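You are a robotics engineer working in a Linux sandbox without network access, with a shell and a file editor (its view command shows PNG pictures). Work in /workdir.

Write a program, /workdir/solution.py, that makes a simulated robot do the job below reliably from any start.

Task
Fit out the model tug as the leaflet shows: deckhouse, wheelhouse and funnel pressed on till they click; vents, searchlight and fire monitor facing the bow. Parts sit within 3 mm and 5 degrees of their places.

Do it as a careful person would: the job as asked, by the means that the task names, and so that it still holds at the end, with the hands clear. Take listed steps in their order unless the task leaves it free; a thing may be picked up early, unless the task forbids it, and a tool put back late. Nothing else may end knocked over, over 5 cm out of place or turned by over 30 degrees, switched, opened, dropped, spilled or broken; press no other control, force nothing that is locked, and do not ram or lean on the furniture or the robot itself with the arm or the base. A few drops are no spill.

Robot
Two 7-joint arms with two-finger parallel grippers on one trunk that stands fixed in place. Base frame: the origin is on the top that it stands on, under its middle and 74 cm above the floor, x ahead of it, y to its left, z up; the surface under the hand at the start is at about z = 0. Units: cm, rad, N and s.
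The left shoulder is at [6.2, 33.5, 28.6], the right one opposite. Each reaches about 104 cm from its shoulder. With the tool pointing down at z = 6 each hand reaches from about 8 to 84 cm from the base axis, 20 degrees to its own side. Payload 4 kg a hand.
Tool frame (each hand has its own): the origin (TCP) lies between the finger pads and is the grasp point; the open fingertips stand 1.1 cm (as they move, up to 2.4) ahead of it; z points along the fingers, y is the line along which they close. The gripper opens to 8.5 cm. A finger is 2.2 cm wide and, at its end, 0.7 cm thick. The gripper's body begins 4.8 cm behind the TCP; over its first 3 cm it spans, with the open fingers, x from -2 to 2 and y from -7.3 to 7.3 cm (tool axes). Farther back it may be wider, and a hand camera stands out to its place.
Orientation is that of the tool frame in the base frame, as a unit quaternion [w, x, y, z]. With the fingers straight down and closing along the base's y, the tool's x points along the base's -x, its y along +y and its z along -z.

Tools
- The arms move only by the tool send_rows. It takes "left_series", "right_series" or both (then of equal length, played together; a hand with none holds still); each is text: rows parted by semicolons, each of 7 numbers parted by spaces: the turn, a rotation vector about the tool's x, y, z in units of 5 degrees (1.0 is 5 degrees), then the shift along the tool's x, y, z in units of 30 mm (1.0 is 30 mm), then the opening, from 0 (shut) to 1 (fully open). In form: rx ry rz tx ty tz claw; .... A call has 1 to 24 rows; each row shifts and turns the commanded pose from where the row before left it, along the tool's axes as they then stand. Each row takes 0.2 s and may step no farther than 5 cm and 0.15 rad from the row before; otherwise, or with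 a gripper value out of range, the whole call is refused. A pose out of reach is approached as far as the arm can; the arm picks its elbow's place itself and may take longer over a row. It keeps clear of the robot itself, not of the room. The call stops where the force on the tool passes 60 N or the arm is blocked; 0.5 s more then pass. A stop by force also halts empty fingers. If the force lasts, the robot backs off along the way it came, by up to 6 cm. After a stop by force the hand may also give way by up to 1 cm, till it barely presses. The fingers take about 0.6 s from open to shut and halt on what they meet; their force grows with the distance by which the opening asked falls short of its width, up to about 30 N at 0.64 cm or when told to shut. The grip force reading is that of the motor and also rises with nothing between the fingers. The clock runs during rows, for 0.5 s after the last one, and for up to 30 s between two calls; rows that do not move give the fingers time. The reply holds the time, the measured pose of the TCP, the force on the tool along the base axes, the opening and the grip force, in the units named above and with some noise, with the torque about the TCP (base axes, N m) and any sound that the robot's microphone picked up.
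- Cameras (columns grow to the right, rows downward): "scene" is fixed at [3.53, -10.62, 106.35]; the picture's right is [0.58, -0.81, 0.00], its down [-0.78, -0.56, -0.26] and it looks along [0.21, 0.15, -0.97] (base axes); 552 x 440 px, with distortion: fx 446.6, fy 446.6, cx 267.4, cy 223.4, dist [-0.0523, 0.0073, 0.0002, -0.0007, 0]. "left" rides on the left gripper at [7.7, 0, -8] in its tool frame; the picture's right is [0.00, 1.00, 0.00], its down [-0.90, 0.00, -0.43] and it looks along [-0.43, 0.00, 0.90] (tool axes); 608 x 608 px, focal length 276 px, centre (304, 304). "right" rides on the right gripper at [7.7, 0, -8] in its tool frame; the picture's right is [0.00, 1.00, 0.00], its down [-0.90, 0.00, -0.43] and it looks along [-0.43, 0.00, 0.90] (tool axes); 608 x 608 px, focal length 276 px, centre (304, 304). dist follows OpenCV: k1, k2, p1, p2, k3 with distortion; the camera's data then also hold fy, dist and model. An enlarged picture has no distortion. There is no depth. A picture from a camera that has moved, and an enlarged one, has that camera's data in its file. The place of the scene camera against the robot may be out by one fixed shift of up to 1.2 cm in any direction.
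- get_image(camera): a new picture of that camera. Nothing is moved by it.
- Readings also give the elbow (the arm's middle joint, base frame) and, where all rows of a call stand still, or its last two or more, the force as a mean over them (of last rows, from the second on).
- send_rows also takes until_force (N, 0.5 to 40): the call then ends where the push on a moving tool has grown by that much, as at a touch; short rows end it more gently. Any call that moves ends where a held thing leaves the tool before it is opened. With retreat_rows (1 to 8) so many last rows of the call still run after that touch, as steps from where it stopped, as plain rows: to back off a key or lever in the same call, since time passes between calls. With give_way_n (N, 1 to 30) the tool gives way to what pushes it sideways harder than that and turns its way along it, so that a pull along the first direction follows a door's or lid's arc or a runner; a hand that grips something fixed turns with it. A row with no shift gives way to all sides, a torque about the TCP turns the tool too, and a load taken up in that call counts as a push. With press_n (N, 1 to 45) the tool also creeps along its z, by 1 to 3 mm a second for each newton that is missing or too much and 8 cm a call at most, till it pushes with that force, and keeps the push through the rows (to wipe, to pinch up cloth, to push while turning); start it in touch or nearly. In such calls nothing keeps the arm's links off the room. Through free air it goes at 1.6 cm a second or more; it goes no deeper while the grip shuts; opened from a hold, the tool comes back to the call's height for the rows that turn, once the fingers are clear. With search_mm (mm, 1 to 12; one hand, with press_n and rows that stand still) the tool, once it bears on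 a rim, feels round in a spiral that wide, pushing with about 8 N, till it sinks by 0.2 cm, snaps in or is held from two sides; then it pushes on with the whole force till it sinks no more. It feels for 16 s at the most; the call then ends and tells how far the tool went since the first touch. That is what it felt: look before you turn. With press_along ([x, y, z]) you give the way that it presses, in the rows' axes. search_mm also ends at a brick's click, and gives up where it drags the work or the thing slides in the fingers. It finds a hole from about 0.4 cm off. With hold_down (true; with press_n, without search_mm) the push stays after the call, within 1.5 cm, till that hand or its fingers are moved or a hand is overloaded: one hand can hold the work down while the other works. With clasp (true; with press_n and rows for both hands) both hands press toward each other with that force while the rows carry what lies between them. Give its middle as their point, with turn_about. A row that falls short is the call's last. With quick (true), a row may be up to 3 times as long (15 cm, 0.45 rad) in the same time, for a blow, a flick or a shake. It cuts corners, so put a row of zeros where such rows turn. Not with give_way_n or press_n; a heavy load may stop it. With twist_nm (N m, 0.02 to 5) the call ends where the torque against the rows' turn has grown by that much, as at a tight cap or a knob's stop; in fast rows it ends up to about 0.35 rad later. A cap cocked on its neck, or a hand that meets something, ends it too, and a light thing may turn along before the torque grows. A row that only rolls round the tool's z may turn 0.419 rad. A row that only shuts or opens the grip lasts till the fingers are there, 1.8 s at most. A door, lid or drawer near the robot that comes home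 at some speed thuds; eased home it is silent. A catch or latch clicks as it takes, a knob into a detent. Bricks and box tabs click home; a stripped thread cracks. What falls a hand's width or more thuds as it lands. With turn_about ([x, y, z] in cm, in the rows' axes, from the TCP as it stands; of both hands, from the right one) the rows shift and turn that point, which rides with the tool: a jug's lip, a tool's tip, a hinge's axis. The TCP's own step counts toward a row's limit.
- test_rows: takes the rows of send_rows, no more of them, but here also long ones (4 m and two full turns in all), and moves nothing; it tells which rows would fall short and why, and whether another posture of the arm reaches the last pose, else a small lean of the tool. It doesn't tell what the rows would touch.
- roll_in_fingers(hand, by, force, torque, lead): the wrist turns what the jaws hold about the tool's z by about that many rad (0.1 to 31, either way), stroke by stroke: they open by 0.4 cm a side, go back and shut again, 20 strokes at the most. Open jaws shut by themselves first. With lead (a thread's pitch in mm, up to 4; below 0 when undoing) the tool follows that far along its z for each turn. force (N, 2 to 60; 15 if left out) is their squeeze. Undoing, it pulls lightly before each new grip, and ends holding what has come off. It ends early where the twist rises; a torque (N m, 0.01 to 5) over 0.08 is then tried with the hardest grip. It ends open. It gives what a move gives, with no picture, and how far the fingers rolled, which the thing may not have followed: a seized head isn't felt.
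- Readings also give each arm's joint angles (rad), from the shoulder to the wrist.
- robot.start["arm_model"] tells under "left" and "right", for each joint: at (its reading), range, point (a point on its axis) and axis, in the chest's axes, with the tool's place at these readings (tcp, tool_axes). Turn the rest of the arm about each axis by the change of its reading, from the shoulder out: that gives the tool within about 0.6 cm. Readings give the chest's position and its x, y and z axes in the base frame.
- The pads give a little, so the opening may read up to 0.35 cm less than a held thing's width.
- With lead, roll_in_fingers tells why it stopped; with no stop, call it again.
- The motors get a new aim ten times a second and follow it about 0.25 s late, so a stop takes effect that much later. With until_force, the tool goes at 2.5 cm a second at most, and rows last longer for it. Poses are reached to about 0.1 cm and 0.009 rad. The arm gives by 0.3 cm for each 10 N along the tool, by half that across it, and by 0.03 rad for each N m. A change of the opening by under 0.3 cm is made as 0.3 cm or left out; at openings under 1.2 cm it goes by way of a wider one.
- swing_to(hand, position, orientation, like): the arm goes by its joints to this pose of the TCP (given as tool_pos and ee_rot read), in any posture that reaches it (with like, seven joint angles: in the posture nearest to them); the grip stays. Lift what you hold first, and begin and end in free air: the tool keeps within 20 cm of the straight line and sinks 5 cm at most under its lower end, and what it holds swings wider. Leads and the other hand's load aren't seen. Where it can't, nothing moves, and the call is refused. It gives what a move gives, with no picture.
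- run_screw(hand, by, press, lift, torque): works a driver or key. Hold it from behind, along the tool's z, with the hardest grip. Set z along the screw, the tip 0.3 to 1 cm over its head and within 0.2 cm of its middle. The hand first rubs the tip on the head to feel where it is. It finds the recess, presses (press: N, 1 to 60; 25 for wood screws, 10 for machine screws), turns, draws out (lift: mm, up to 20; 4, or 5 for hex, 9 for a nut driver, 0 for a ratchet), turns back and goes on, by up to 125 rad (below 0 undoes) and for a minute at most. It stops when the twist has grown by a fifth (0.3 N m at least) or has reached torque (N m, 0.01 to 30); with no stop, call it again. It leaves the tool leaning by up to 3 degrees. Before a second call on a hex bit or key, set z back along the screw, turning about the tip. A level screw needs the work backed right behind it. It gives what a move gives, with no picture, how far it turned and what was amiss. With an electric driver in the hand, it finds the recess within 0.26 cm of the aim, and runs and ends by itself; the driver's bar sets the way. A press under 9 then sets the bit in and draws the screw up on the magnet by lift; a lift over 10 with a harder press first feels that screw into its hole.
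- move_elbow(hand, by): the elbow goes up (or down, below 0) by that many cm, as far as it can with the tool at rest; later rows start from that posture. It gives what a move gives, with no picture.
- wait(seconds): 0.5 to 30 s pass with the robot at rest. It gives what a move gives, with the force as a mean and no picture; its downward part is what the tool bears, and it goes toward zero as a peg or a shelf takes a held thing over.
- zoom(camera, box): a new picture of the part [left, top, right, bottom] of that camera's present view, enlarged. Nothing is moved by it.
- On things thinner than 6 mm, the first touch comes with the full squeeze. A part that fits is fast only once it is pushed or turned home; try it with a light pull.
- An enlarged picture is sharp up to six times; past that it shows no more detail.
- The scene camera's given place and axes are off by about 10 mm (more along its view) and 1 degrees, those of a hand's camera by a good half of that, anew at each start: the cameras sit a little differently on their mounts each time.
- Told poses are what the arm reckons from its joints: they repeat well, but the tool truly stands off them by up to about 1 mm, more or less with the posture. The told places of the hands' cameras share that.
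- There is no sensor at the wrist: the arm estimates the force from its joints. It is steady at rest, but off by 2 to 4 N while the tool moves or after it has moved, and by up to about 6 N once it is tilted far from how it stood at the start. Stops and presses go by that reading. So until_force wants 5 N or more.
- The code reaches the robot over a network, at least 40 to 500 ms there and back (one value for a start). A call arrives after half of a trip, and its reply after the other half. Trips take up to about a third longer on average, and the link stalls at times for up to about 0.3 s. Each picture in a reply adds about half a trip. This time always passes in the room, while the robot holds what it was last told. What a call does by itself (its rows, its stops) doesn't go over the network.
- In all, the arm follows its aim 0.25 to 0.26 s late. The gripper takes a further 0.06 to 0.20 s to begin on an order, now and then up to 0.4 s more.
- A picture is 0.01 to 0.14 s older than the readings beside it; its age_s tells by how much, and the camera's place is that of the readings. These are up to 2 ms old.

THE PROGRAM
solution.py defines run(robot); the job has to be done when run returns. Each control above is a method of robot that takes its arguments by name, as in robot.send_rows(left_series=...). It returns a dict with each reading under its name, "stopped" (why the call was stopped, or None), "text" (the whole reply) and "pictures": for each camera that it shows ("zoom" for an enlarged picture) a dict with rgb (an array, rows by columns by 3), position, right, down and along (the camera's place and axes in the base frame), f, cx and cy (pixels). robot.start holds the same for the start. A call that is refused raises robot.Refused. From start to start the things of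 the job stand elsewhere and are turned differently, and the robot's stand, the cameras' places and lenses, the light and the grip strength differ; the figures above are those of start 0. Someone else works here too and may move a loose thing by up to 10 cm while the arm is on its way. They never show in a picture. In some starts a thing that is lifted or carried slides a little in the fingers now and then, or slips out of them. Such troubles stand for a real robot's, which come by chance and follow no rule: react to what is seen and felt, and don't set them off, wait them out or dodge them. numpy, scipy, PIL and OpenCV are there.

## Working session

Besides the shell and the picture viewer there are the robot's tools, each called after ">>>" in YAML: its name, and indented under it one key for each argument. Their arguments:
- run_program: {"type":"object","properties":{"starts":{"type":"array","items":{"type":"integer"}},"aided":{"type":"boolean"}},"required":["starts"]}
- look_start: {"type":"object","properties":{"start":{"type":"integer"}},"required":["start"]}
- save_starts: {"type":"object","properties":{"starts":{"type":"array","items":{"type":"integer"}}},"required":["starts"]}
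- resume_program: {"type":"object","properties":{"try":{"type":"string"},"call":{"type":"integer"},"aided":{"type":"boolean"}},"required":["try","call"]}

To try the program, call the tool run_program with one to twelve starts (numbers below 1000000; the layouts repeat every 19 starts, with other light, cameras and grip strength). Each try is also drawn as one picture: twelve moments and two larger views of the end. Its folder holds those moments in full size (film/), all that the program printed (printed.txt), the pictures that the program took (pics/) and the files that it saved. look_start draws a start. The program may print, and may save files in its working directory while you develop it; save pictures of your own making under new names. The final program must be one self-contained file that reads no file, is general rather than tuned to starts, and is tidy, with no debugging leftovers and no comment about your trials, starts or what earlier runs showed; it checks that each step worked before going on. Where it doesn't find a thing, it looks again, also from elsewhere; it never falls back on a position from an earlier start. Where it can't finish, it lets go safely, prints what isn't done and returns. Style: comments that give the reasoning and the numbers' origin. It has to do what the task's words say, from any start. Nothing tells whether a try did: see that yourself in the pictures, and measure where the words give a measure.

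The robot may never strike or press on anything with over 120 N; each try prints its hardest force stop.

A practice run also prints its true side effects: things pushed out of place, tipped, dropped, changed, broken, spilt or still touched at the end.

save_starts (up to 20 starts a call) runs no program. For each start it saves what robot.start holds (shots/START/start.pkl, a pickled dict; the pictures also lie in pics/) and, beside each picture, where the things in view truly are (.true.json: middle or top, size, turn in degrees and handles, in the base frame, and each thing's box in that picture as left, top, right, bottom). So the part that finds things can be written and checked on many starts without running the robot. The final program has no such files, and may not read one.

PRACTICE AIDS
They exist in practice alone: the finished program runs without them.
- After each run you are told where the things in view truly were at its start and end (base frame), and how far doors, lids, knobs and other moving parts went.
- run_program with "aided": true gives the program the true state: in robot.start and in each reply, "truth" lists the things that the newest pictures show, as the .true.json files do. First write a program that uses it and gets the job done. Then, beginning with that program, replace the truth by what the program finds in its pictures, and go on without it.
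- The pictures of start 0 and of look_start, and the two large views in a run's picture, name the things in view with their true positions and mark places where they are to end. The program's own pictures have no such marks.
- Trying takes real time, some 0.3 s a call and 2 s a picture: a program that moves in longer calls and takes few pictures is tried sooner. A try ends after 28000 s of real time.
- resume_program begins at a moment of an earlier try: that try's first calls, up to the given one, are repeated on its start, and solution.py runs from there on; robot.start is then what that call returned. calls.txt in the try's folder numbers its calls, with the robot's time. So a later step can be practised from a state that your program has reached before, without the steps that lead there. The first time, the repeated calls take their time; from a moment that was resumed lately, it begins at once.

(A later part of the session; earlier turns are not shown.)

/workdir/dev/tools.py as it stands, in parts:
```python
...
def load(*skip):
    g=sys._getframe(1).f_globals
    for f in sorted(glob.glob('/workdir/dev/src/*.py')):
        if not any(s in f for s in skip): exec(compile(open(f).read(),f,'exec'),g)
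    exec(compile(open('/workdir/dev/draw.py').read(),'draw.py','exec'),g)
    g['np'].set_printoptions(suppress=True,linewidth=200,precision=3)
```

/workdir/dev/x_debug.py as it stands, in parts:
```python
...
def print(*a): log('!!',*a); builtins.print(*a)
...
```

>>> run_program:
  starts: [273,274,275,276,277,278,279]
  aided: true

```text
start 273: the program ran to its end; ended at 1351 s after 1011 calls; force stops 0; side effects: none; picture: runs/022_start273/film.png
truly, at the start (base frame, cm): tug hull on its plinth middle [28.0, 4.6, 3.8], turned -173.0 degrees; wheelhouse roof middle [42.7, -33.5, 1.8], turned 69.0 degrees; brass searchlight middle [48.0, -15.0, 0.6], turned -123.0 degrees; red fire monitor middle [31.3, -31.3, 2.2], turned 1.0 degrees; yellow mast middle [33.8, -21.7, 5.9], turned 89.0 degrees; cowl vent middle [35.6, 25.2, 2.5], turned 137.0 degrees; cowl vent middle [31.2, 23.2, 2.5], turned -90.0 degrees; green anchor windlass middle [25.4, -25.0, 1.9], turned -113.0 degrees; blue towing winch middle [43.4, 40.2, 2.3], turned 120.0 degrees; orange lifeboat middle [23.8, 37.0, 2.0], turned 144.0 degrees; flagstaff middle [27.5, 25.2, 3.6], turned -92.0 degrees; white deckhouse middle [40.8, 30.8, 2.5], turned -92.0 degrees; brown wheelhouse middle [40.9, -18.5, 2.4], turned -147.0 degrees; yellow funnel middle [23.1, 28.4, 3.2], turned -160.0 degrees; tug leaflet middle [59.8, 10.5, 13.3], turned -88.0 degrees; wheelhouse board middle [34.8, -25.0, 0.8], turned -90.0 degrees
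truly, at the end (base frame, cm): tug hull on its plinth middle [28.0, 4.6, 3.8], turned -173.0 degrees; wheelhouse roof middle [23.6, 4.0, 11.9], turned -174.0 degrees; brass searchlight middle [23.1, 5.2, 13.2], turned -172.0 degrees; red fire monitor middle [22.9, 2.7, 13.3], turned -173.0 degrees; yellow mast middle [26.6, 4.4, 13.6], turned -173.0 degrees; cowl vent middle [32.5, 3.7, 10.2], turned -173.0 degrees; cowl vent middle [32.2, 6.5, 10.2], turned -172.0 degrees; green anchor windlass middle [17.9, 3.3, 7.2], turned 7.0 degrees; blue towing winch middle [35.8, 5.6, 7.6], turned -172.0 degrees; orange lifeboat middle [39.2, 6.0, 7.3], turned -173.0 degrees; flagstaff middle [42.4, 6.4, 8.9], turned -173.0 degrees; white deckhouse middle [27.5, 4.5, 7.8], turned -173.0 degrees; brown wheelhouse middle [23.7, 4.0, 10.1], turned -173.0 degrees; yellow funnel middle [29.5, 4.7, 10.9], turned -146.0 degrees; deckhouse board middle [33.8, 31.0, 0.8], turned -92.0 degrees; wheelhouse board middle [34.8, -25.0, 0.8], turned -90.0 degrees
The tug is fitted out.
off: []
2013s real, cpu 150, 285 MB, elbow -38

start 274: the program ran to its end; ended at 1788 s after 1295 calls; force stops 0; side effects: none; picture: runs/022_start274/film.png
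truly, at the start (base frame, cm): tug hull on its plinth middle [29.0, 2.1, 3.8], turned -179.0 degrees; wheelhouse roof middle [46.4, -27.6, 1.7], turned 52.0 degrees; brass searchlight middle [39.0, -32.3, 2.1], turned 12.0 degrees; red fire monitor middle [21.6, -20.2, 0.4], turned -87.0 degrees; yellow mast middle [34.3, -21.2, 5.9], turned -75.0 degrees; cowl vent middle [37.0, 36.1, 2.5], turned -23.0 degrees; cowl vent middle [42.4, 20.3, 0.6], turned 15.0 degrees; green anchor windlass middle [34.5, -33.2, 1.9], turned 27.0 degrees; blue towing winch middle [22.9, 26.1, 2.0], turned 94.0 degrees; orange lifeboat middle [24.3, 40.5, 2.0], turned 109.0 degrees; flagstaff middle [28.6, 26.1, 3.6], turned -90.0 degrees; white deckhouse middle [46.0, 30.4, 2.5], turned 17.0 degrees; brown wheelhouse middle [42.4, -17.1, 2.4], turned 51.0 degrees; yellow funnel middle [25.0, 33.0, 3.2], turned -130.0 degrees; tug leaflet middle [59.9, -0.4, 13.3], turned -86.0 degrees; wheelhouse board middle [34.8, -25.0, 0.8], turned -90.0 degrees
truly, at the end (base frame, cm): tug hull on its plinth middle [29.0, 2.1, 3.8], turned -179.0 degrees; wheelhouse roof middle [24.6, 2.0, 11.9], turned -179.0 degrees; brass searchlight middle [39.0, -32.3, 2.1], turned 12.0 degrees; red fire monitor middle [44.0, -24.0, 2.0], turned 92.0 degrees; yellow mast middle [34.3, -21.2, 5.9], turned -75.0 degrees; cowl vent middle [33.4, 3.5, 10.2], turned -179.0 degrees; cowl vent middle [33.4, 0.7, 10.2], turned -178.0 degrees; green anchor windlass middle [18.8, 2.0, 7.2], turned -179.0 degrees; blue towing winch middle [36.8, 2.2, 7.6], turned -179.0 degrees; orange lifeboat middle [40.2, 2.3, 7.3], turned -179.0 degrees; flagstaff middle [43.5, 2.3, 8.9], turned 179.0 degrees; white deckhouse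 middle [28.5, 2.1, 7.8], turned -179.0 degrees; brown wheelhouse middle [24.6, 2.0, 10.1], turned -179.0 degrees; yellow funnel middle [30.5, 2.1, 10.9], turned -140.0 degrees; wheelhouse board middle [34.8, -25.0, 0.8], turned -90.0 degrees; tug leaflet middle [60.0, -0.4, 13.3], turned -86.0 degrees
The deckhouse has slid in the fingers.
Setback: the winch does not lie as it did.
The flagstaff has slid in the fingers.
Setback: the starboard vent slipped out of the fingers.
The starboard vent has slid in the fingers.
The funnel has slid in the fingers.
The roof has slid in the fingers.
The roof has slid in the fingers.
The fire monitor has slid in the fingers.
The fire monitor has slid in the fingers.
Setback: the right hand was stopped on its way.
Setback: the right hand was stopped on its way.
Setback: the right hand was stopped on its way.
Setback: the right hand was stopped on its way.
Setback: the right hand was stopped on its way.
Setback: the right hand was stopped on its way.
Stopped: too many tries.
The hand is not parked: the right hand was stopped on its way.
Not done: the fire monitor is not in its place; the searchlight is not in its place; the mast is not in its place.
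off: ['fire monitor [-19.7  25.2 -11.3] y-89 t89', 'searchlight [-14.   35.8 -11.1] y-169 t0', 'mast [-6.2 23.4 -7.7] y-76 t0']
2721s real, cpu 156, 285 MB, elbow -60

start 275: the program ran to its end; ended at 1291 s after 1009 calls; force stops 0; side effects: none; picture: runs/022_start275/film.png
truly, at the start (base frame, cm): tug hull on its plinth middle [29.6, -5.0, 3.8], turned 145.0 degrees; wheelhouse roof middle [26.9, -29.2, 1.8], turned -171.0 degrees; brass searchlight middle [30.2, -39.7, 2.1], turned -67.0 degrees; red fire monitor middle [44.7, -32.7, 2.2], turned 107.0 degrees; yellow mast middle [40.1, -33.9, 5.9], turned -32.0 degrees; cowl vent middle [36.4, 29.0, 2.5], turned -177.0 degrees; cowl vent middle [23.4, 26.4, 2.5], turned -153.0 degrees; green anchor windlass middle [30.3, -35.1, 1.9], turned 26.0 degrees; blue towing winch middle [23.8, 17.2, 2.3], turned 56.0 degrees; orange lifeboat middle [29.6, 32.9, 2.0], turned -152.0 degrees; flagstaff middle [28.3, 20.7, 3.6], turned -88.0 degrees; white deckhouse middle [41.2, 17.3, 2.5], turned -85.0 degrees; brown wheelhouse middle [38.3, -40.2, 2.4], turned 101.0 degrees; yellow funnel middle [43.0, 30.9, 3.2], turned 39.0 degrees; tug leaflet middle [61.5, 5.4, 13.3], turned -91.0 degrees; wheelhouse board middle [34.8, -31.5, 0.8], turned -89.0 degrees
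truly, at the end (base frame, cm): tug hull on its plinth middle [29.6, -4.9, 3.8], turned 146.0 degrees; wheelhouse roof middle [25.9, -2.3, 11.9], turned 146.0 degrees; brass searchlight middle [26.2, -1.2, 13.2], turned 146.0 degrees; red fire monitor middle [24.5, -2.9, 13.3], turned 146.0 degrees; yellow mast middle [28.4, -4.1, 13.6], turned -35.0 degrees; cowl vent middle [32.4, -8.5, 10.2], turned 146.0 degrees; cowl vent middle [34.0, -6.2, 10.2], turned 146.0 degrees; green anchor windlass middle [21.2, 0.8, 7.2], turned 146.0 degrees; blue towing winch middle [36.0, -9.3, 7.6], turned 146.0 degrees; orange lifeboat middle [38.9, -11.2, 7.3], turned 145.0 degrees; flagstaff middle [41.6, -13.1, 8.9], turned 145.0 degrees; white deckhouse middle [29.2, -4.6, 7.8], turned 145.0 degrees; brown wheelhouse middle [26.0, -2.4, 10.1], turned 146.0 degrees; yellow funnel middle [30.8, -5.8, 10.9], turned 19.0 degrees; blue t-shirt middle [35.9, 55.1, 3.9], its own corners (two of the hem, then the upper outer ends) [[27.8, 55.6, 0.6], [35.4, 57.4, 0.5], [37.5, 45.3, 0.5], [29.8, 62.4, 0.7]], the middle of its top edge [45.1, 49.9, 0.6], 17% lying open; wheelhouse board middle [34.8, -31.5, 0.8], turned -89.0 degrees
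The tug is fitted out.
off: []
1906s real, cpu 145, 290 MB, elbow -50

start 276: the program ran to its end; ended at 1497 s after 1120 calls; force stops 0; side effects: none; picture: runs/022_start276/film.png
truly, at the start (base frame, cm): tug hull on its plinth middle [29.1, 8.5, 3.8], turned 72.0 degrees; wheelhouse roof middle [40.5, -28.9, 1.8], turned -49.0 degrees; brass searchlight middle [33.1, -28.9, 2.1], turned -154.0 degrees; red fire monitor middle [25.8, -23.2, 2.2], turned 173.0 degrees; yellow mast middle [29.2, -29.6, 5.9], turned 152.0 degrees; cowl vent middle [29.8, 34.3, 2.5], turned 85.0 degrees; cowl vent middle [26.2, 28.0, 2.5], turned 25.0 degrees; green anchor windlass middle [23.3, -17.2, 1.9], turned 170.0 degrees; blue towing winch middle [23.5, 45.0, 2.3], turned -76.0 degrees; orange lifeboat middle [20.5, 36.8, 2.0], turned -127.0 degrees; flagstaff middle [21.0, 31.5, 3.6], turned -93.0 degrees; white deckhouse middle [38.1, 35.0, 2.5], turned -6.0 degrees; brown wheelhouse middle [41.7, -21.1, 2.1], turned 87.0 degrees; yellow funnel middle [35.8, 46.2, 3.2], turned 70.0 degrees; tug leaflet middle [56.8, 5.0, 13.3], turned -91.0 degrees; wheelhouse board middle [29.8, -20.0, 0.8], turned -90.0 degrees
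truly, at the end (base frame, cm): tug hull on its plinth middle [29.1, 8.5, 3.8], turned 72.0 degrees; wheelhouse roof middle [30.5, 12.8, 11.9], turned 72.0 degrees; brass searchlight middle [31.7, 12.7, 13.2], turned 72.0 degrees; red fire monitor middle [29.6, 13.9, 13.3], turned 71.0 degrees; yellow mast middle [29.5, 9.9, 13.6], turned 72.0 degrees; cowl vent middle [29.1, 4.0, 10.2], turned 71.0 degrees; cowl vent middle [26.5, 4.8, 10.2], turned 71.0 degrees; green anchor windlass middle [32.3, 18.2, 7.2], turned -108.0 degrees; blue towing winch middle [26.7, 1.1, 7.6], turned -108.0 degrees; orange lifeboat middle [25.7, -2.1, 7.3], turned -108.0 degrees; flagstaff middle [24.7, -5.2, 8.9], turned 72.0 degrees; white deckhouse middle [29.3, 9.0, 7.8], turned 72.0 degrees; brown wheelhouse middle [30.5, 12.7, 10.1], turned 72.0 degrees; yellow funnel middle [28.7, 7.1, 10.9], turned 79.0 degrees; deckhouse board middle [27.6, 37.2, 0.8], turned -93.0 degrees; wheelhouse board middle [29.8, -20.0, 0.8], turned -90.0 degrees
The deckhouse has slid in the fingers.
Setback: the windlass does not lie as it did.
The funnel has slid in the fingers.
The tug is fitted out.
off: []
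2172s real, cpu 161, 281 MB, elbow -38

start 277: the program ran to its end; ended at 1656 s after 1010 calls; force stops 0; side effects: none; picture: runs/022_start277/film.png
truly, at the start (base frame, cm): tug hull on its plinth middle [26.5, 3.2, 3.8], turned -174.0 degrees; wheelhouse roof middle [41.4, -37.3, 1.8], turned -33.0 degrees; brass searchlight middle [32.6, -38.1, 2.1], turned -177.0 degrees; red fire monitor middle [35.9, -28.4, 2.2], turned 97.0 degrees; yellow mast middle [41.3, -27.4, 5.9], turned -12.0 degrees; cowl vent middle [23.0, 24.5, 1.6], turned 65.0 degrees; cowl vent middle [29.0, 33.2, 2.5], turned 173.0 degrees; green anchor windlass middle [23.4, -25.6, 1.9], turned 93.0 degrees; blue towing winch middle [22.3, 36.6, 1.8], turned 167.0 degrees; orange lifeboat middle [35.0, 25.8, 2.0], turned 67.0 degrees; flagstaff middle [28.6, 21.1, 3.6], turned -90.0 degrees; white deckhouse middle [42.9, 21.3, 2.5], turned -85.0 degrees; brown wheelhouse middle [39.3, -19.6, 2.4], turned -22.0 degrees; yellow funnel middle [35.0, 33.2, 3.2], turned -90.0 degrees; tug leaflet middle [62.7, -5.0, 13.3], turned -91.0 degrees; wheelhouse board middle [31.5, -28.3, 0.8], turned -99.0 degrees
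truly, at the end (base frame, cm): tug hull on its plinth middle [26.5, 3.2, 3.8], turned -174.0 degrees; wheelhouse roof middle [22.1, 2.8, 11.9], turned -173.0 degrees; brass searchlight middle [21.6, 3.9, 13.2], turned -174.0 degrees; red fire monitor middle [21.4, 1.5, 13.3], turned -173.0 degrees; yellow mast middle [25.1, 3.1, 13.6], turned 7.0 degrees; cowl vent middle [31.0, 2.3, 10.2], turned -174.0 degrees; cowl vent middle [30.7, 5.1, 10.2], turned -173.0 degrees; green anchor windlass middle [16.4, 2.1, 7.2], turned -174.0 degrees; blue towing winch middle [34.2, 4.1, 7.6], turned -174.0 degrees; orange lifeboat middle [37.7, 4.5, 7.3], turned 6.0 degrees; flagstaff middle [40.9, 4.8, 8.9], turned -173.0 degrees; white deckhouse middle [26.0, 3.2, 7.8], turned -173.0 degrees; brown wheelhouse middle [22.1, 2.7, 10.1], turned -173.0 degrees; yellow funnel middle [28.0, 3.4, 10.9], turned -96.0 degrees; blue t-shirt middle [35.9, 55.1, 3.9], its own corners (two of the hem, then the upper outer ends) [[27.8, 55.6, 0.6], [35.4, 57.4, 0.5], [37.5, 45.3, 0.5], [29.8, 62.4, 0.7]], the middle of its top edge [45.1, 49.9, 0.6], 17% lying open; wheelhouse board middle [31.5, -28.3, 0.8], turned -99.0 degrees
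Setback: the deckhouse does not lie as it did.
The roof has slid in the fingers.
The tug is fitted out.
off: []
2232s real, cpu 181, 289 MB, elbow -39

start 278: the program ran to its end; ended at 1308 s after 1088 calls; force stops 0; side effects: none; picture: runs/022_start278/film.png
truly, at the start (base frame, cm): tug hull on its plinth middle [25.0, -3.6, 3.8], turned -14.0 degrees; wheelhouse roof middle [19.1, -28.9, 1.8], turned -149.0 degrees; brass searchlight middle [27.3, -32.3, 2.1], turned -2.0 degrees; red fire monitor middle [25.8, -37.2, 2.2], turned -5.0 degrees; yellow mast middle [33.4, -28.3, 5.9], turned 155.0 degrees; cowl vent middle [33.9, 22.0, 2.5], turned -138.0 degrees; cowl vent middle [19.4, 22.9, 2.5], turned -123.0 degrees; green anchor windlass middle [39.0, -39.6, 1.9], turned -31.0 degrees; blue towing winch middle [27.6, 19.4, 2.3], turned -44.0 degrees; orange lifeboat middle [16.9, 11.6, 0.9], turned -107.0 degrees; flagstaff middle [23.1, 21.4, 3.6], turned -94.0 degrees; white deckhouse middle [40.2, 31.5, 2.5], turned 33.0 degrees; brown wheelhouse middle [38.2, -26.3, 2.4], turned 89.0 degrees; yellow funnel middle [26.8, 35.7, 3.2], turned 31.0 degrees; tug leaflet middle [55.4, -5.3, 13.3], turned -97.0 degrees; wheelhouse board middle [29.8, -30.0, 0.8], turned -90.0 degrees
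truly, at the end (base frame, cm): tug hull on its plinth middle [25.0, -3.6, 3.8], turned -14.0 degrees; wheelhouse roof middle [29.3, -4.6, 11.9], turned -14.0 degrees; brass searchlight middle [29.3, -5.9, 13.2], turned -14.0 degrees; red fire monitor middle [30.4, -3.7, 13.3], turned -15.0 degrees; yellow mast middle [26.3, -3.9, 13.6], turned 166.0 degrees; cowl vent middle [20.4, -3.9, 10.2], turned -14.0 degrees; cowl vent middle [21.1, -1.2, 10.2], turned -13.0 degrees; green anchor windlass middle [34.9, -6.0, 7.2], turned -14.0 degrees; blue towing winch middle [17.4, -1.7, 7.6], turned -14.0 degrees; orange lifeboat middle [14.1, -0.9, 7.3], turned 167.0 degrees; flagstaff middle [10.9, -0.2, 8.9], turned -13.0 degrees; white deckhouse middle [25.5, -3.7, 7.8], turned -14.0 degrees; brown wheelhouse middle [29.2, -4.6, 10.1], turned -14.0 degrees; yellow funnel middle [23.5, -3.2, 10.9], turned 72.0 degrees; blue t-shirt middle [30.9, 55.1, 3.9], its own corners (two of the hem, then the upper outer ends) [[22.8, 55.6, 0.6], [30.4, 57.4, 0.5], [32.5, 45.3, 0.5], [24.8, 62.4, 0.7]], the middle of its top edge [40.1, 49.9, 0.6], 17% lying open; wheelhouse board middle [29.8, -30.0, 0.8], turned -90.0 degrees
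Setback: the winch does not lie as it did.
The tug is fitted out.
off: []
1998s real, cpu 172, 290 MB, elbow -51

start 279: the program ran to its end; ended at 2058 s after 1414 calls; force stops 0; side effects: none; picture: runs/022_start279/film.png
truly, at the start (base frame, cm): tug hull on its plinth middle [25.3, 12.5, 3.8], turned 158.0 degrees; wheelhouse roof middle [39.2, -28.1, 1.8], turned 2.0 degrees; brass searchlight middle [29.6, -15.8, 2.1], turned -27.0 degrees; red fire monitor middle [33.6, -30.7, 1.3], turned -176.0 degrees; yellow mast middle [24.0, -29.4, 5.9], turned -168.0 degrees; cowl vent middle [29.5, 40.7, 2.5], turned 25.0 degrees; cowl vent middle [20.0, 26.2, 1.6], turned 110.0 degrees; green anchor windlass middle [19.2, -16.7, 1.9], turned 10.0 degrees; blue towing winch middle [28.5, 45.9, 2.3], turned 81.0 degrees; orange lifeboat middle [35.1, 29.9, 2.0], turned 76.0 degrees; flagstaff middle [23.6, 31.1, 3.6], turned -90.0 degrees; white deckhouse middle [39.2, 39.8, 2.5], turned -171.0 degrees; brown wheelhouse middle [37.1, -16.8, 2.4], turned 11.0 degrees; yellow funnel middle [34.7, 46.4, 3.2], turned -92.0 degrees; tug leaflet middle [55.8, 4.4, 13.3], turned -92.0 degrees; wheelhouse board middle [29.8, -20.0, 0.8], turned -90.0 degrees
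truly, at the end (base frame, cm): tug hull on its plinth middle [25.3, 12.5, 3.8], turned 158.0 degrees; wheelhouse roof middle [21.1, 14.2, 11.9], turned 158.0 degrees; brass searchlight middle [21.2, 15.5, 13.2], turned 158.0 degrees; red fire monitor middle [19.9, 13.4, 13.3], turned 157.0 degrees; yellow mast middle [24.0, 13.0, 13.6], turned -22.0 degrees; cowl vent middle [29.8, 12.1, 10.2], turned 158.0 degrees; cowl vent middle [28.8, 9.5, 10.2], turned 159.0 degrees; green anchor windlass middle [15.8, 16.4, 7.2], turned 158.0 degrees; blue towing winch middle [32.5, 9.5, 7.6], turned 158.0 degrees; orange lifeboat middle [35.6, 8.2, 7.3], turned -22.0 degrees; flagstaff middle [38.7, 7.0, 8.9], turned 158.0 degrees; white deckhouse middle [24.8, 12.7, 7.8], turned 158.0 degrees; brown wheelhouse middle [21.2, 14.1, 10.1], turned 158.0 degrees; yellow funnel middle [26.7, 11.9, 10.9], turned -14.0 degrees; deckhouse board middle [29.8, 37.0, 0.8], turned -90.0 degrees; wheelhouse board middle [29.8, -20.0, 0.8], turned -90.0 degrees
Setback: the windlass slipped out of the fingers.
The windlass has slid in the fingers.
Setback: the windlass does not lie as it did.
The flagstaff has slid in the fingers.
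The starboard vent has slid in the fingers.
Setback: the roof slipped out of the fingers.
The roof has slid in the fingers.
The roof has slid in the fingers.
Setback: the searchlight slipped out of the fingers.
The tug is fitted out.
off: []
3090s real, cpu 195, 294 MB, elbow -46
```

```bash
cd /workdir && rm -rf runs/022*/pics; grep -h AGAIN runs/022*/log.txt | tr '\n' ' '; sed 's/  */ /g' runs/022_start274/log.txt | awk '/PLAN.* fire/{f=1} f' | grep -v "others\|FINAL" | cut -c1-260 | head -70; grep -h WIDE runs/022_start27[58]/log.txt | head -12
```

```text
AGAIN 0 AGAIN 0 AGAIN 1 AGAIN 0 AGAIN 2 AGAIN 0 AGAIN 1 PLAN aside fire monitor right 4s at 1956s #982 final=False w=1.10 y=[-0.98 -0.21 0. ] tip=[-0. 0.01 0.55] lean 8->8 spare 1.5 take=[ 22.64 -19.65 2.98] leave=[ 44.23 -25.16 3.86]
PLAN fire monitor right 5s at 1956s #982 final=False w=1.10 y=[-0.98 -0.21 0. ] tip=[-0. 0.01 0.55] lean 8->8 spare 1.5 take=[ 22.64 -19.65 2.98] leave=[ 44.23 -25.16 3.86]
 take fire monitor v[163] 4:80/83/100 c=[ 21.7 -20.26 0.44] t93 y-87 TRUE d=[-0.1 0.1 -0. ] t93 y-87
 trim 4 calls, left [0.02 0.02 0.02] 0.0036
 go grip #995 t=1384 p=[ 22.71 -19.62 3. ] F=[-1. 0. -1.] w=1.03 
 grip v164 60 63 63 61 64 63 64 65 67 [-0.02 -0.01 -0. ] [-0. 0. -0.] w=1.03 t92 y-86 TRUE d=[-0.1 0.1 -0. ] t91 y-87
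 grip v165 62 65 65 63 63 63 59 61 64 [ 0. -0.01 0. ] [-0. 0. -0.] w=1.03 t93 y163 TRUE d=[0. 0.1 0. ] t91 y162
 go lay #1003 t=1400 until_force=5 p=[ 44.26 -25.05 3.91] F=[-1. 0. -0.] w=1.03 stopped in row 13 (right hand): the force on the tool changed by as much as was asked; the commanded pose now lies on the row's line, as far along as the tool got
 go grip #1004 t=1402 p=[ 44.26 -25.04 3.91] F=[-1. 1. -1.] w=2.74 
 elbow right [20.21, -27.4, 67.8] 
 elbow right [18.71, -30.59, 68.6] 
 found fire monitor v[166, 168] 4:72/86/100 low 0.95 c=[ 44.03 -23.88 1.39] t92 y162 TRUE d=[ 0.1 0.1 -0.1] t93 y162
PLAN fire monitor right 3s at 2036s #1025 final=False w=1.14 y=[ 0.97 0.23 -0. ] tip=[-0.09 0.46 0.36] lean 48->44 spare 1.5 take=[ 44.81 -23.19 3.58] leave=[ 44.12 -21.67 3.49]
 elbow right [21.42, -18.92, 65.09] 
 elbow right [25.81, -11.61, 58.9] 
 elbow right [32.49, -7.41, 48.89] 
 take fire monitor v[170] 4:79/92/100 c=[ 44.05 -23.82 1.34] t92 y163 TRUE d=[ 0. 0. -0.] t93 y162
 go grip #1038 t=1444 p=[ 44.82 -23.11 3.66] F=[ 1. -1. 1.] w=1.18 
!! The fire monitor has slid in the fingers.
 grip v171 38 49 43 50 49 50 37 22 23 [-0.82 -0.08 0.63] [-5.1 10. -4.4] w=1.18 t102 y164 TRUE d=[-0. 0.2 1.2] t111 y159
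 elbow right [37.51, -16.91, 51.39] 
 elbow right [40.0, -14.69, 45.22] 
 grip v172 71 62 [ 0. -0.01 -0.01] [ 0. -0. 0.] w=1.18 t0 y-30 TRUE d=[ 0.5 1.1 -0.1] t9 y-15
 go lay #1049 t=1463 until_force=5 p=[ 44.92 -20.62 4.79] F=[ 0. -2. -0.] w=1.18 stopped in row 3 (right hand): the force on the tool changed by as much as was asked; the commanded pose now lies on the row's line, as far along as the tool got
 ** MOVED #1050 red fire monitor [44.5, -22.9, 4.6] y-15 t9 -> [45.5, -23.3, 1.3] y-45 t93
 go grip #1050 t=1465 p=[ 44.91 -20.63 4.75] F=[ 1. -1. -2.] w=2.85 
 elbow right [30.9, -16.4, 58.2] 
 found fire monitor v[173, 175] 4:79/87/100 low 0.87 c=[ 45.56 -23.35 1.29] t92 y-45 TRUE d=[-0.1 0.1 0. ] t93 y-45
PLAN fire monitor right 3s at 2124s #1071 final=False w=1.09 y=[-1. -0. 0.] tip=[-0. 0.47 0.31] lean 41->53 spare 1.5 take=[ 45.05 -23.7 3.74] leave=[ 43.42 -21.63 3.33]
 elbow right [33.99, -37.89, 59.58] 
 take fire monitor v[177] 5:84/93/100 c=[ 45.61 -23.33 1.33] t92 y-46 TRUE d=[-0.1 0. -0. ] t93 y-45
 go grip #1082 t=1504 p=[ 45.1 -23.68 3.86] F=[-2. 1. 1.] w=1.06 
!! The fire monitor has slid in the fingers.
 grip v178 53 71 43 39 71 45 52 71 71 [-0.03 -0.01 -0.01] [-5.7 -1. 4.3] w=1.06 t93 y-45 TRUE d=[-0.2 -0.2 0.1] t92 y-48
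 elbow right [23.81, -31.0, 66.6] 
 elbow right [28.31, -21.61, 62.39] 
 elbow right [29.91, -12.12, 56.21] 
 grip v179 71 72 [0.01 0.01 0.01] [-0. -0. 0.] w=1.06 t0 y-0 TRUE d=[-0.1 0. 0.2] t2 y1
 go lay #1095 t=1525 until_force=5 p=[ 43.08 -21.6 3.26] F=[ 1. -2. -1.] w=1.06 stopped in row 12 (right hand): the force on the tool changed by as much as was asked; the commanded pose now lies on the row's line, as far along as the tool got
 ** MOVED #1096 red fire monitor [43.9, -23.9, 3.0] y1 t2 -> [44.7, -27.0, 1.7] y-60 t160
 go grip #1096 t=1527 p=[ 43.08 -21.6 3.25] F=[ 1. -2. -2.] w=2.7 
 elbow right [24.59, -17.19, 62.79] 
 elbow right [23.49, -26.8, 66.38] 
 elbow right [20.29, -32.9, 68.11] 
 elbow right [20.51, -36.99, 67.9] 
 elbow right [19.8, -42.19, 67.29] 
 found fire monitor v[180, 182] -0:28/69/100 low 0.83 c=[ 44.3 -25.95 2.26] t15 y99 TRUE d=[ 0.4 -1.1 -0.6] t160 y-60
 found fire monitor v[181, 183] 4:78/91/100 low 0.86 c=[ 44.66 -27.08 1.79] t161 y-61 TRUE d=[ 0. 0.1 -0.1] t160 y-60
 elbow right [18.39, -42.7, 67.61] 
 elbow right [19.42, -37.7, 68.19] 
 elbow right [19.61, -33.48, 68.39] 
 found fire monitor v[184, 186] 5:88/91/100 low 0.89 c=[ 44.67 -27.07 1.82] t160 y-59 TRUE d=[ 0. 0.1 -0.1] t160 y-60
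PLAN aside fire monitor right 3s at 2243s #1139 final=False w=1.10 y=[0. 1. 0.] tip=[0.1 0. 0.64] lean 40->30 spare 1.5 take=[ 45.13 -27.83 4.09] leave=[ 44. -22.18 3.63]
PLAN fire monitor right 3s at 2243s #1139 final=False w=1.10 y=[0. 1. 0.] tip=[0.1 0. 0.64] lean 40->30 spare 1.5 take=[ 45.13 -27.83 4.09] leave=[ 44. -22.18 3.63]
 elbow right [25.51, -42.8, 64.6] 
 WIDE 1143 [30.52, -56.3, 53.61] [45.66, -28.89, 14.51] [-0.737, 0.944, -0.88, 1.553, -3.06, -1.274, 2.026]
 elbow right [30.51, -56.22, 53.7] 
 WIDE 1145 [32.3, -58.7, 48.99] [45.93, -28.85, 8.9] [-0.752, 1.077, -0.939, 1.581, -2.904, -1.178, 1.965]
 go follow #1145 t=1584 p=[ 45.93 -28.85 8.9 ] F=[-1. 2. 0.] w=4.14 the right upper arm leant on something, up to 67 N hardest press of base, trunk or arm so far: 66 N stops so far: 1 stopped in row 4 (right hand): the arm was blocked (upper arm on something o
!! Setback: the right hand was stopped on its way.
 WIDE 1147 [31.21, -59.72, 49.1] [45.98, -28.7, 11.98] [-0.792, 1.073, -1.054, 1.567, -2.857, -1.243, 1.878]
 go follow #1147 t=1586 p=[ 45.98 -28.7 11.98] F=[-3. 0. -1.] w=8.47 the right upper arm leant on something, up to 32 N hardest press of base, trunk or arm so far: 66 N stops so far: 2 stopped in row 3 (right hand): the arm was blocked (upper arm on something 
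!! Setback: the right hand was stopped on its way.
 WIDE 1149 [30.89, -59.01, 50.38] [45.97, -28.02, 14.25] [-0.784, 1.038, -1.098, 1.56, -2.852, -1.278, 1.85]
 go follow #1149 t=1588 p=[ 45.97 -28.02 14.25] F=[-2. -0. -1.] w=8.47 the right upper arm leant on something, up to 66 N hardest press of base, trunk or arm so far: 66 N stops so far: 3 stopped in row 3 (right hand): the arm was blocked (upper arm on somethin
!! Setback: the right hand was stopped on its way.
 WIDE 1151 [27.3, -59.1, 53.79] [45.8, -31.02, 17.55] [-0.855, 0.941, -1.314, 1.656, -2.59, -1.3, 2.1]
 go follow #1151 t=1591 p=[ 45.8 -31.02 17.55] F=[-0. 1. -1.] w=8.47 hardest press of base, trunk or arm so far: 66 N stops so far: 3
 elbow right [25.81, -48.1, 62.51] 
 WIDE 1153 [20.79, -51.78, 63.2] [45.19, -35.0, 22.03] [-0.862, 0.618, -1.269, 1.78, -2.515, -1.23, 2.71]
   WIDE 1 [11.0, -50.2, 66.69] [30.97, -25.98, 32.1] [-1.206, 0.45, -1.979, 1.897, 0.421, 1.443, 2.274]
   WIDE 1 [13.11, -51.11, 65.88] [30.96, -25.95, 28.36] [-1.122, 0.492, -1.909, 1.995, 0.482, 1.347, 2.201]
```

View /workdir/runs/022_start274/film.png

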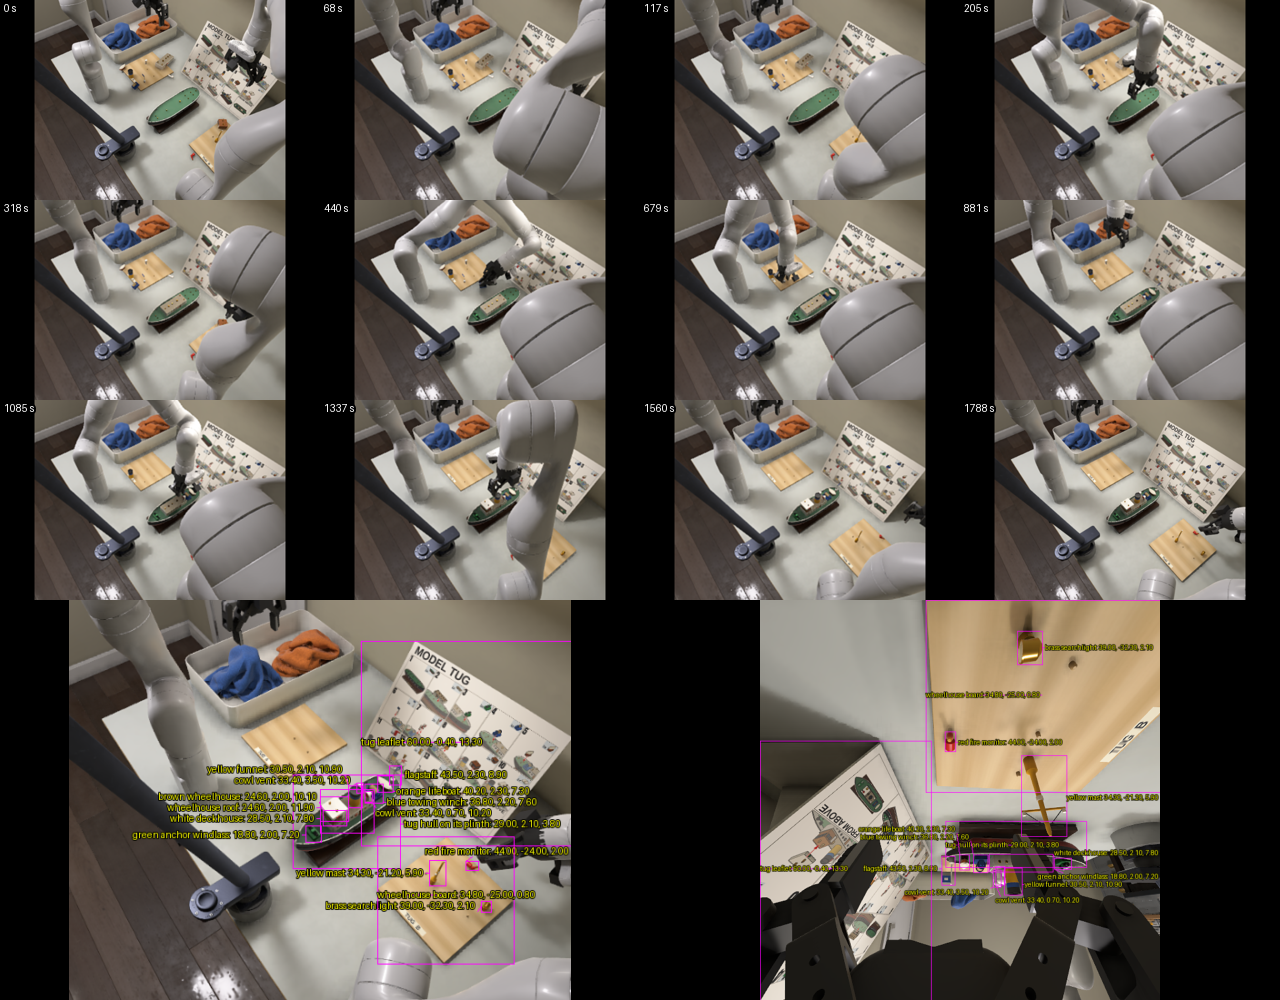

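```bash
cd /workdir && sed -n '1025,1030p' runs/022_start274/calls.txt | cut -c1-200; sed 's/  */ /g' runs/022_start274/log.txt | awk '/WIDE 1153/{f=1} f' | grep -v "others\|FINAL" | cut -c1-220 | head -50; python3 - <<'E'
import pickle,glob
s=pickle.load(open(glob.glob('/workdir/shots/*/start.pkl')[0],'rb'))
print(s['arm_model']['right'])
E
grep -c SWING runs/02[0-2]*/log.txt; grep -h SWING runs/02[0-2]*/log.txt | awk 'NR<5'
```

```text
1025 1423.3 s test_rows
1026 1423.7 s test_rows
1027 1426.5 s send_rows
1028 1427.7 s move_elbow
1029 1430.3 s send_rows
1030 1431.9 s move_elbow
 WIDE 1153 [20.79, -51.78, 63.2] [45.19, -35.0, 22.03] [-0.862, 0.618, -1.269, 1.78, -2.515, -1.23, 2.71]
 go follow #1153 t=1596 p=[ 45.19 -35. 22.03] F=[ 1. -1. -1.] w=8.47 hardest press of base, trunk or arm so far: 66 N stops so far: 3
 elbow right [18.51, -42.01, 67.79] 
 go follow #1155 t=1599 p=[ 45.19 -34.99 22.01] F=[ 0. -0. -2.] w=8.47 hardest press of base, trunk or arm so far: 66 N stops so far: 3
 elbow right [18.3, -42.2, 67.8] 
 go follow #1163 t=1605 p=[ 44.76 -26.96 22.01] F=[-1. -1. -2.] w=8.47 hardest press of base, trunk or arm so far: 66 N stops so far: 3
 elbow right [19.33, -36.91, 68.29] 
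 go follow #1165 t=1609 p=[ 42.79 -19.15 21.94] F=[ 0. -0. -3.] w=8.47 hardest press of base, trunk or arm so far: 66 N stops so far: 3
 elbow right [20.91, -36.21, 67.79] 
 found fire monitor v[188, 190] 5:91/91/100 low 0.90 c=[ 44.68 -27.06 1.83] t160 y-60 TRUE d=[ 0. 0.1 -0.1] t160 y-60
PLAN aside fire monitor right 8s at 2314s #1174 final=False w=1.10 y=[-0. -1. -0.] tip=[0.38 0. 0.86] lean 24->46 spare 1.5 take=[ 45.02 -27.62 4.33] leave=[ 44. -21.87 3.47]
PLAN fire monitor right 8s at 2314s #1174 final=False w=1.10 y=[-0. -1. -0.] tip=[0.38 0. 0.86] lean 24->46 spare 1.5 take=[ 45.02 -27.62 4.33] leave=[ 44. -21.87 3.47]
 go follow #1177 t=1619 p=[ 43.4 -20.59 19.32] F=[ 1. 0. -0.] w=4.14 hardest press of base, trunk or arm so far: 66 N stops so far: 3
 elbow right [21.8, -35.82, 67.49] 
 go follow #1179 t=1623 p=[ 44.03 -22.64 15.75] F=[-1. -0. -2.] w=4.14 hardest press of base, trunk or arm so far: 66 N stops so far: 3
 elbow right [24.68, -37.99, 65.9] 
 go follow #1181 t=1627 p=[ 44.58 -24.69 16.33] F=[-1. -1. -1.] w=4.14 hardest press of base, trunk or arm so far: 66 N stops so far: 3
 elbow right [25.71, -42.82, 64.51] 
 WIDE 1183 [27.3, -49.8, 60.79] [45.18, -26.62, 16.16] [-0.639, 0.712, -0.93, 1.73, -2.889, -1.084, -0.648]
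 go follow #1183 t=1631 p=[ 45.18 -26.62 16.16] F=[-0. 0. -2.] w=4.14 hardest press of base, trunk or arm so far: 66 N stops so far: 3
 elbow right [26.9, -46.91, 62.42] 
 WIDE 1185 [32.29, -55.4, 52.6] [45.42, -28.18, 5.93] [-0.681, 0.974, -0.925, 1.773, -2.697, -0.932, -1.401]
 go follow #1185 t=1635 p=[ 45.42 -28.18 5.93] F=[-1. -0. -1.] w=4.14 hardest press of base, trunk or arm so far: 66 N stops so far: 3
 elbow right [32.7, -48.49, 57.21] 
 take fire monitor v[192] 4:95/52/100 c=[ 44.7 -27.05 1.83] t160 y-59 TRUE d=[ 0. 0. -0.1] t160 y-60
 WIDE 1188 [32.9, -48.9, 56.68] [45.22, -28.12, 5.42] [-0.513, 0.846, -0.607, 1.784, -3.016, -0.859, -1.112]
 go take #1188 t=1639 p=[ 45.22 -28.12 5.42] F=[ 0. 1. -1.] w=2.55 hardest press of base, trunk or arm so far: 66 N stops so far: 3
 WIDE 1189 [33.37, -49.89, 55.7] [45.18, -27.64, 4.63] [-0.532, 0.88, -0.66, 1.791, -2.951, -0.84, -1.175]
 go take #1189 t=1640 until_force=8 p=[ 45.18 -27.64 4.63] F=[-2. 0. -1.] w=2.55 hardest press of base, trunk or arm so far: 66 N stops so far: 3
 WIDE 1190 [33.4, -50.63, 55.3] [45.0, -27.67, 4.27] [-0.55, 0.894, -0.677, 1.801, -2.93, -0.826, -1.185]
 go take #1190 t=1642 until_force=8 p=[ 45. -27.67 4.27] F=[-1. 1. -1.] w=2.55 hardest press of base, trunk or arm so far: 66 N stops so far: 3
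 WIDE 1191 [33.4, -51.39, 54.82] [45.1, -27.56, 4.36] [-0.569, 0.909, -0.731, 1.799, -2.861, -0.834, -1.258]
 go trim #1191 t=1643 p=[ 45.1 -27.56 4.36] F=[-0. 2. -2.] w=2.55 hardest press of base, trunk or arm so far: 66 N stops so far: 3
 WIDE 1192 [33.39, -52.59, 53.8] [45.01, -27.61, 4.29] [-0.6, 0.939, -0.784, 1.792, -2.806, -0.855, -1.306]
 go trim #1192 t=1644 p=[ 45.01 -27.61 4.29] F=[-0. -0. -0.] w=2.55 hardest press of base, trunk or arm so far: 66 N stops so far: 3
 WIDE 1193 [33.39, -52.59, 53.8] [45.02, -27.62, 4.3] [-0.6, 0.937, -0.784, 1.792, -2.806, -0.855, -1.306]
 go grip #1193 t=1646 p=[ 45.02 -27.62 4.3 ] F=[-1. -1. -0.] w=1.1 hardest press of base, trunk or arm so far: 66 N stops so far: 3
 WIDE 1194 [31.41, -54.5, 54.28] [45.01, -27.62, 7.84] [-0.679, 0.925, -0.932, 1.784, -2.742, -0.946, -1.393]
 go go_to #1194 t=1648 p=[ 45.01 -27.62 7.84] F=[-1. 0. -1.] w=1.1 hardest press of base, trunk or arm so far: 66 N stops so far: 3
 grip v193 77 78 [-0. 0.04 -0. ] [ 0. -0. -0.] w=1.1 t160 y-60 TRUE d=[-0.1 0. -0.2] t160 y-61
 go follow #1197 t=1651 p=[ 44.79 -26.17 7.3 ] F=[ 0. 2. -1.] w=1.1 hardest press of base, trunk or arm so far: 66 N stops so far: 3
 elbow right [32.0, -39.21, 61.1] 
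 go follow #1199 t=1654 p=[ 44.54 -24.22 7.07] F=[ 0. -1. -1.] w=1.1 hardest press of base, trunk or arm so far: 66 N stops so far: 3
 go follow #1200 t=1656 p=[ 44.05 -22.38 7.17] F=[ 1. -2. -2.] w=1.1 hardest press of base, trunk or arm so far: 66 N stops so far: 3
 go follow #1201 t=1658 p=[ 43.95 -21.91 5.34] F=[ 1. -1. -1.] w=1.1 hardest press of base, trunk or arm so far: 66 N stops so far: 3
 grip v194 77 76 [ 0.02 0. -0.02] [ 0. -0. -0.] w=1.1 t90 y-165 TRUE d=[ 0. -0.1 -0.1] t89 y156
 go lay #1203 t=1662 until_force=5 p=[ 44. -21.85 3.57] F=[ 0. -0. -1.] w=1.1 hardest press of base, trunk or arm so far: 66 N stops so far: 3 stopped in row 13 (right hand): the force on the tool changed by as much as w
 ** MOVED #1204 red fire monitor [44.0, -24.0, 2.0] y146 t89 -> [44.0, -24.0, 2.0] y92 t89
 go grip #1204 t=1663 p=[ 44. -21.84 3.57] F=[ 1. 0. -2.] w=2.74 hardest press of base, trunk or arm so far: 66 N stops so far: 3
 go let_go #1205 t=1665 p=[ 44.01 -20.57 4.81] F=[ 1. -1. -3.] w=2.74 hardest press of base, trunk or arm so far: 66 N stops so far: 3
{'at': [0.15376, 0.39462, -0.551, 1.43134, 0.207, 1.37253, 2.43089], 'range': [[-3.05433, 3.05433], [-2.19911, 2.19911], [-3.05433, 3.05433], [0.03491, 2.53073], [-3.05433, 3.05433], [-2.04204, 2.04204], [-3.05433, 3.05433]], 'point': [[6.0, -33.0, -12.83], [6.08, -33.53, 0.0], [14.17, -32.92, 19.42], [21.78, -31.19, 38.97], [36.88, -17.37, 35.02], [44.73, -10.57, 32.94], [44.74, -10.55, 16.19]], 'axis': [[0.0, 0.0, 1.0], [-0.1532, 0.9882, 0.0], [-0.3799, -0.0589, -0.9232], [-0.6082, 0.7679, 0.2013], [-0.743, -0.6399, 0.1961], [-0.6526, 0.7577, -0.0002], [-0.0008, -0.0005, 1.0]], 'slides': [False, False, False, False, False, False, False], 'tcp': [44.75, -10.55, 1.99], 'tool_axes': [[-1.0, -0.0003, -0.0008], [-0.0003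, 1.0, 0.0005], [0.0008, 0.0005, -1.0]]}
runs/020_start228/log.txt:2
runs/020_start233/log.txt:2
runs/020_start246/log.txt:2
runs/020_start255/log.txt:2
runs/020_start256/log.txt:2
runs/020_start260/log.txt:2
runs/021_start266/log.txt:2
runs/021_start267/log.txt:2
runs/021_start268/log.txt:2
runs/021_start269/log.txt:2
runs/021_start270/log.txt:2
runs/021_start271/log.txt:2
runs/021_start272/log.txt:2
runs/022_start273/log.txt:2
runs/022_start274/log.txt:2
runs/022_start275/log.txt:2
runs/022_start276/log.txt:2
runs/022_start277/log.txt:2
runs/022_start278/log.txt:2
runs/022_start279/log.txt:2
  SWING right [0.112, -0.127, -0.131, 1.763, -0.017, 1.506, 2.902] [-0.25 -0.11 -0.    1.92 -0.    1.33 -1.32]
  SWING left [-0.222, -0.101, -0.431, 1.957, -0.047, 1.274, 2.944] [-0.25 -0.11  0.    1.92  0.    1.33 -1.32]
  SWING right [-0.511, -0.113, -0.682, 1.948, -0.073, 1.278, 2.995] [-0.25 -0.11 -0.    1.92 -0.    1.33 -1.32]
  SWING left [-1.25, 0.429, -2.023, 1.805, 0.387, 1.534, 2.314] [-0.25 -0.11  0.    1.92  0.    1.33 -1.32]
```

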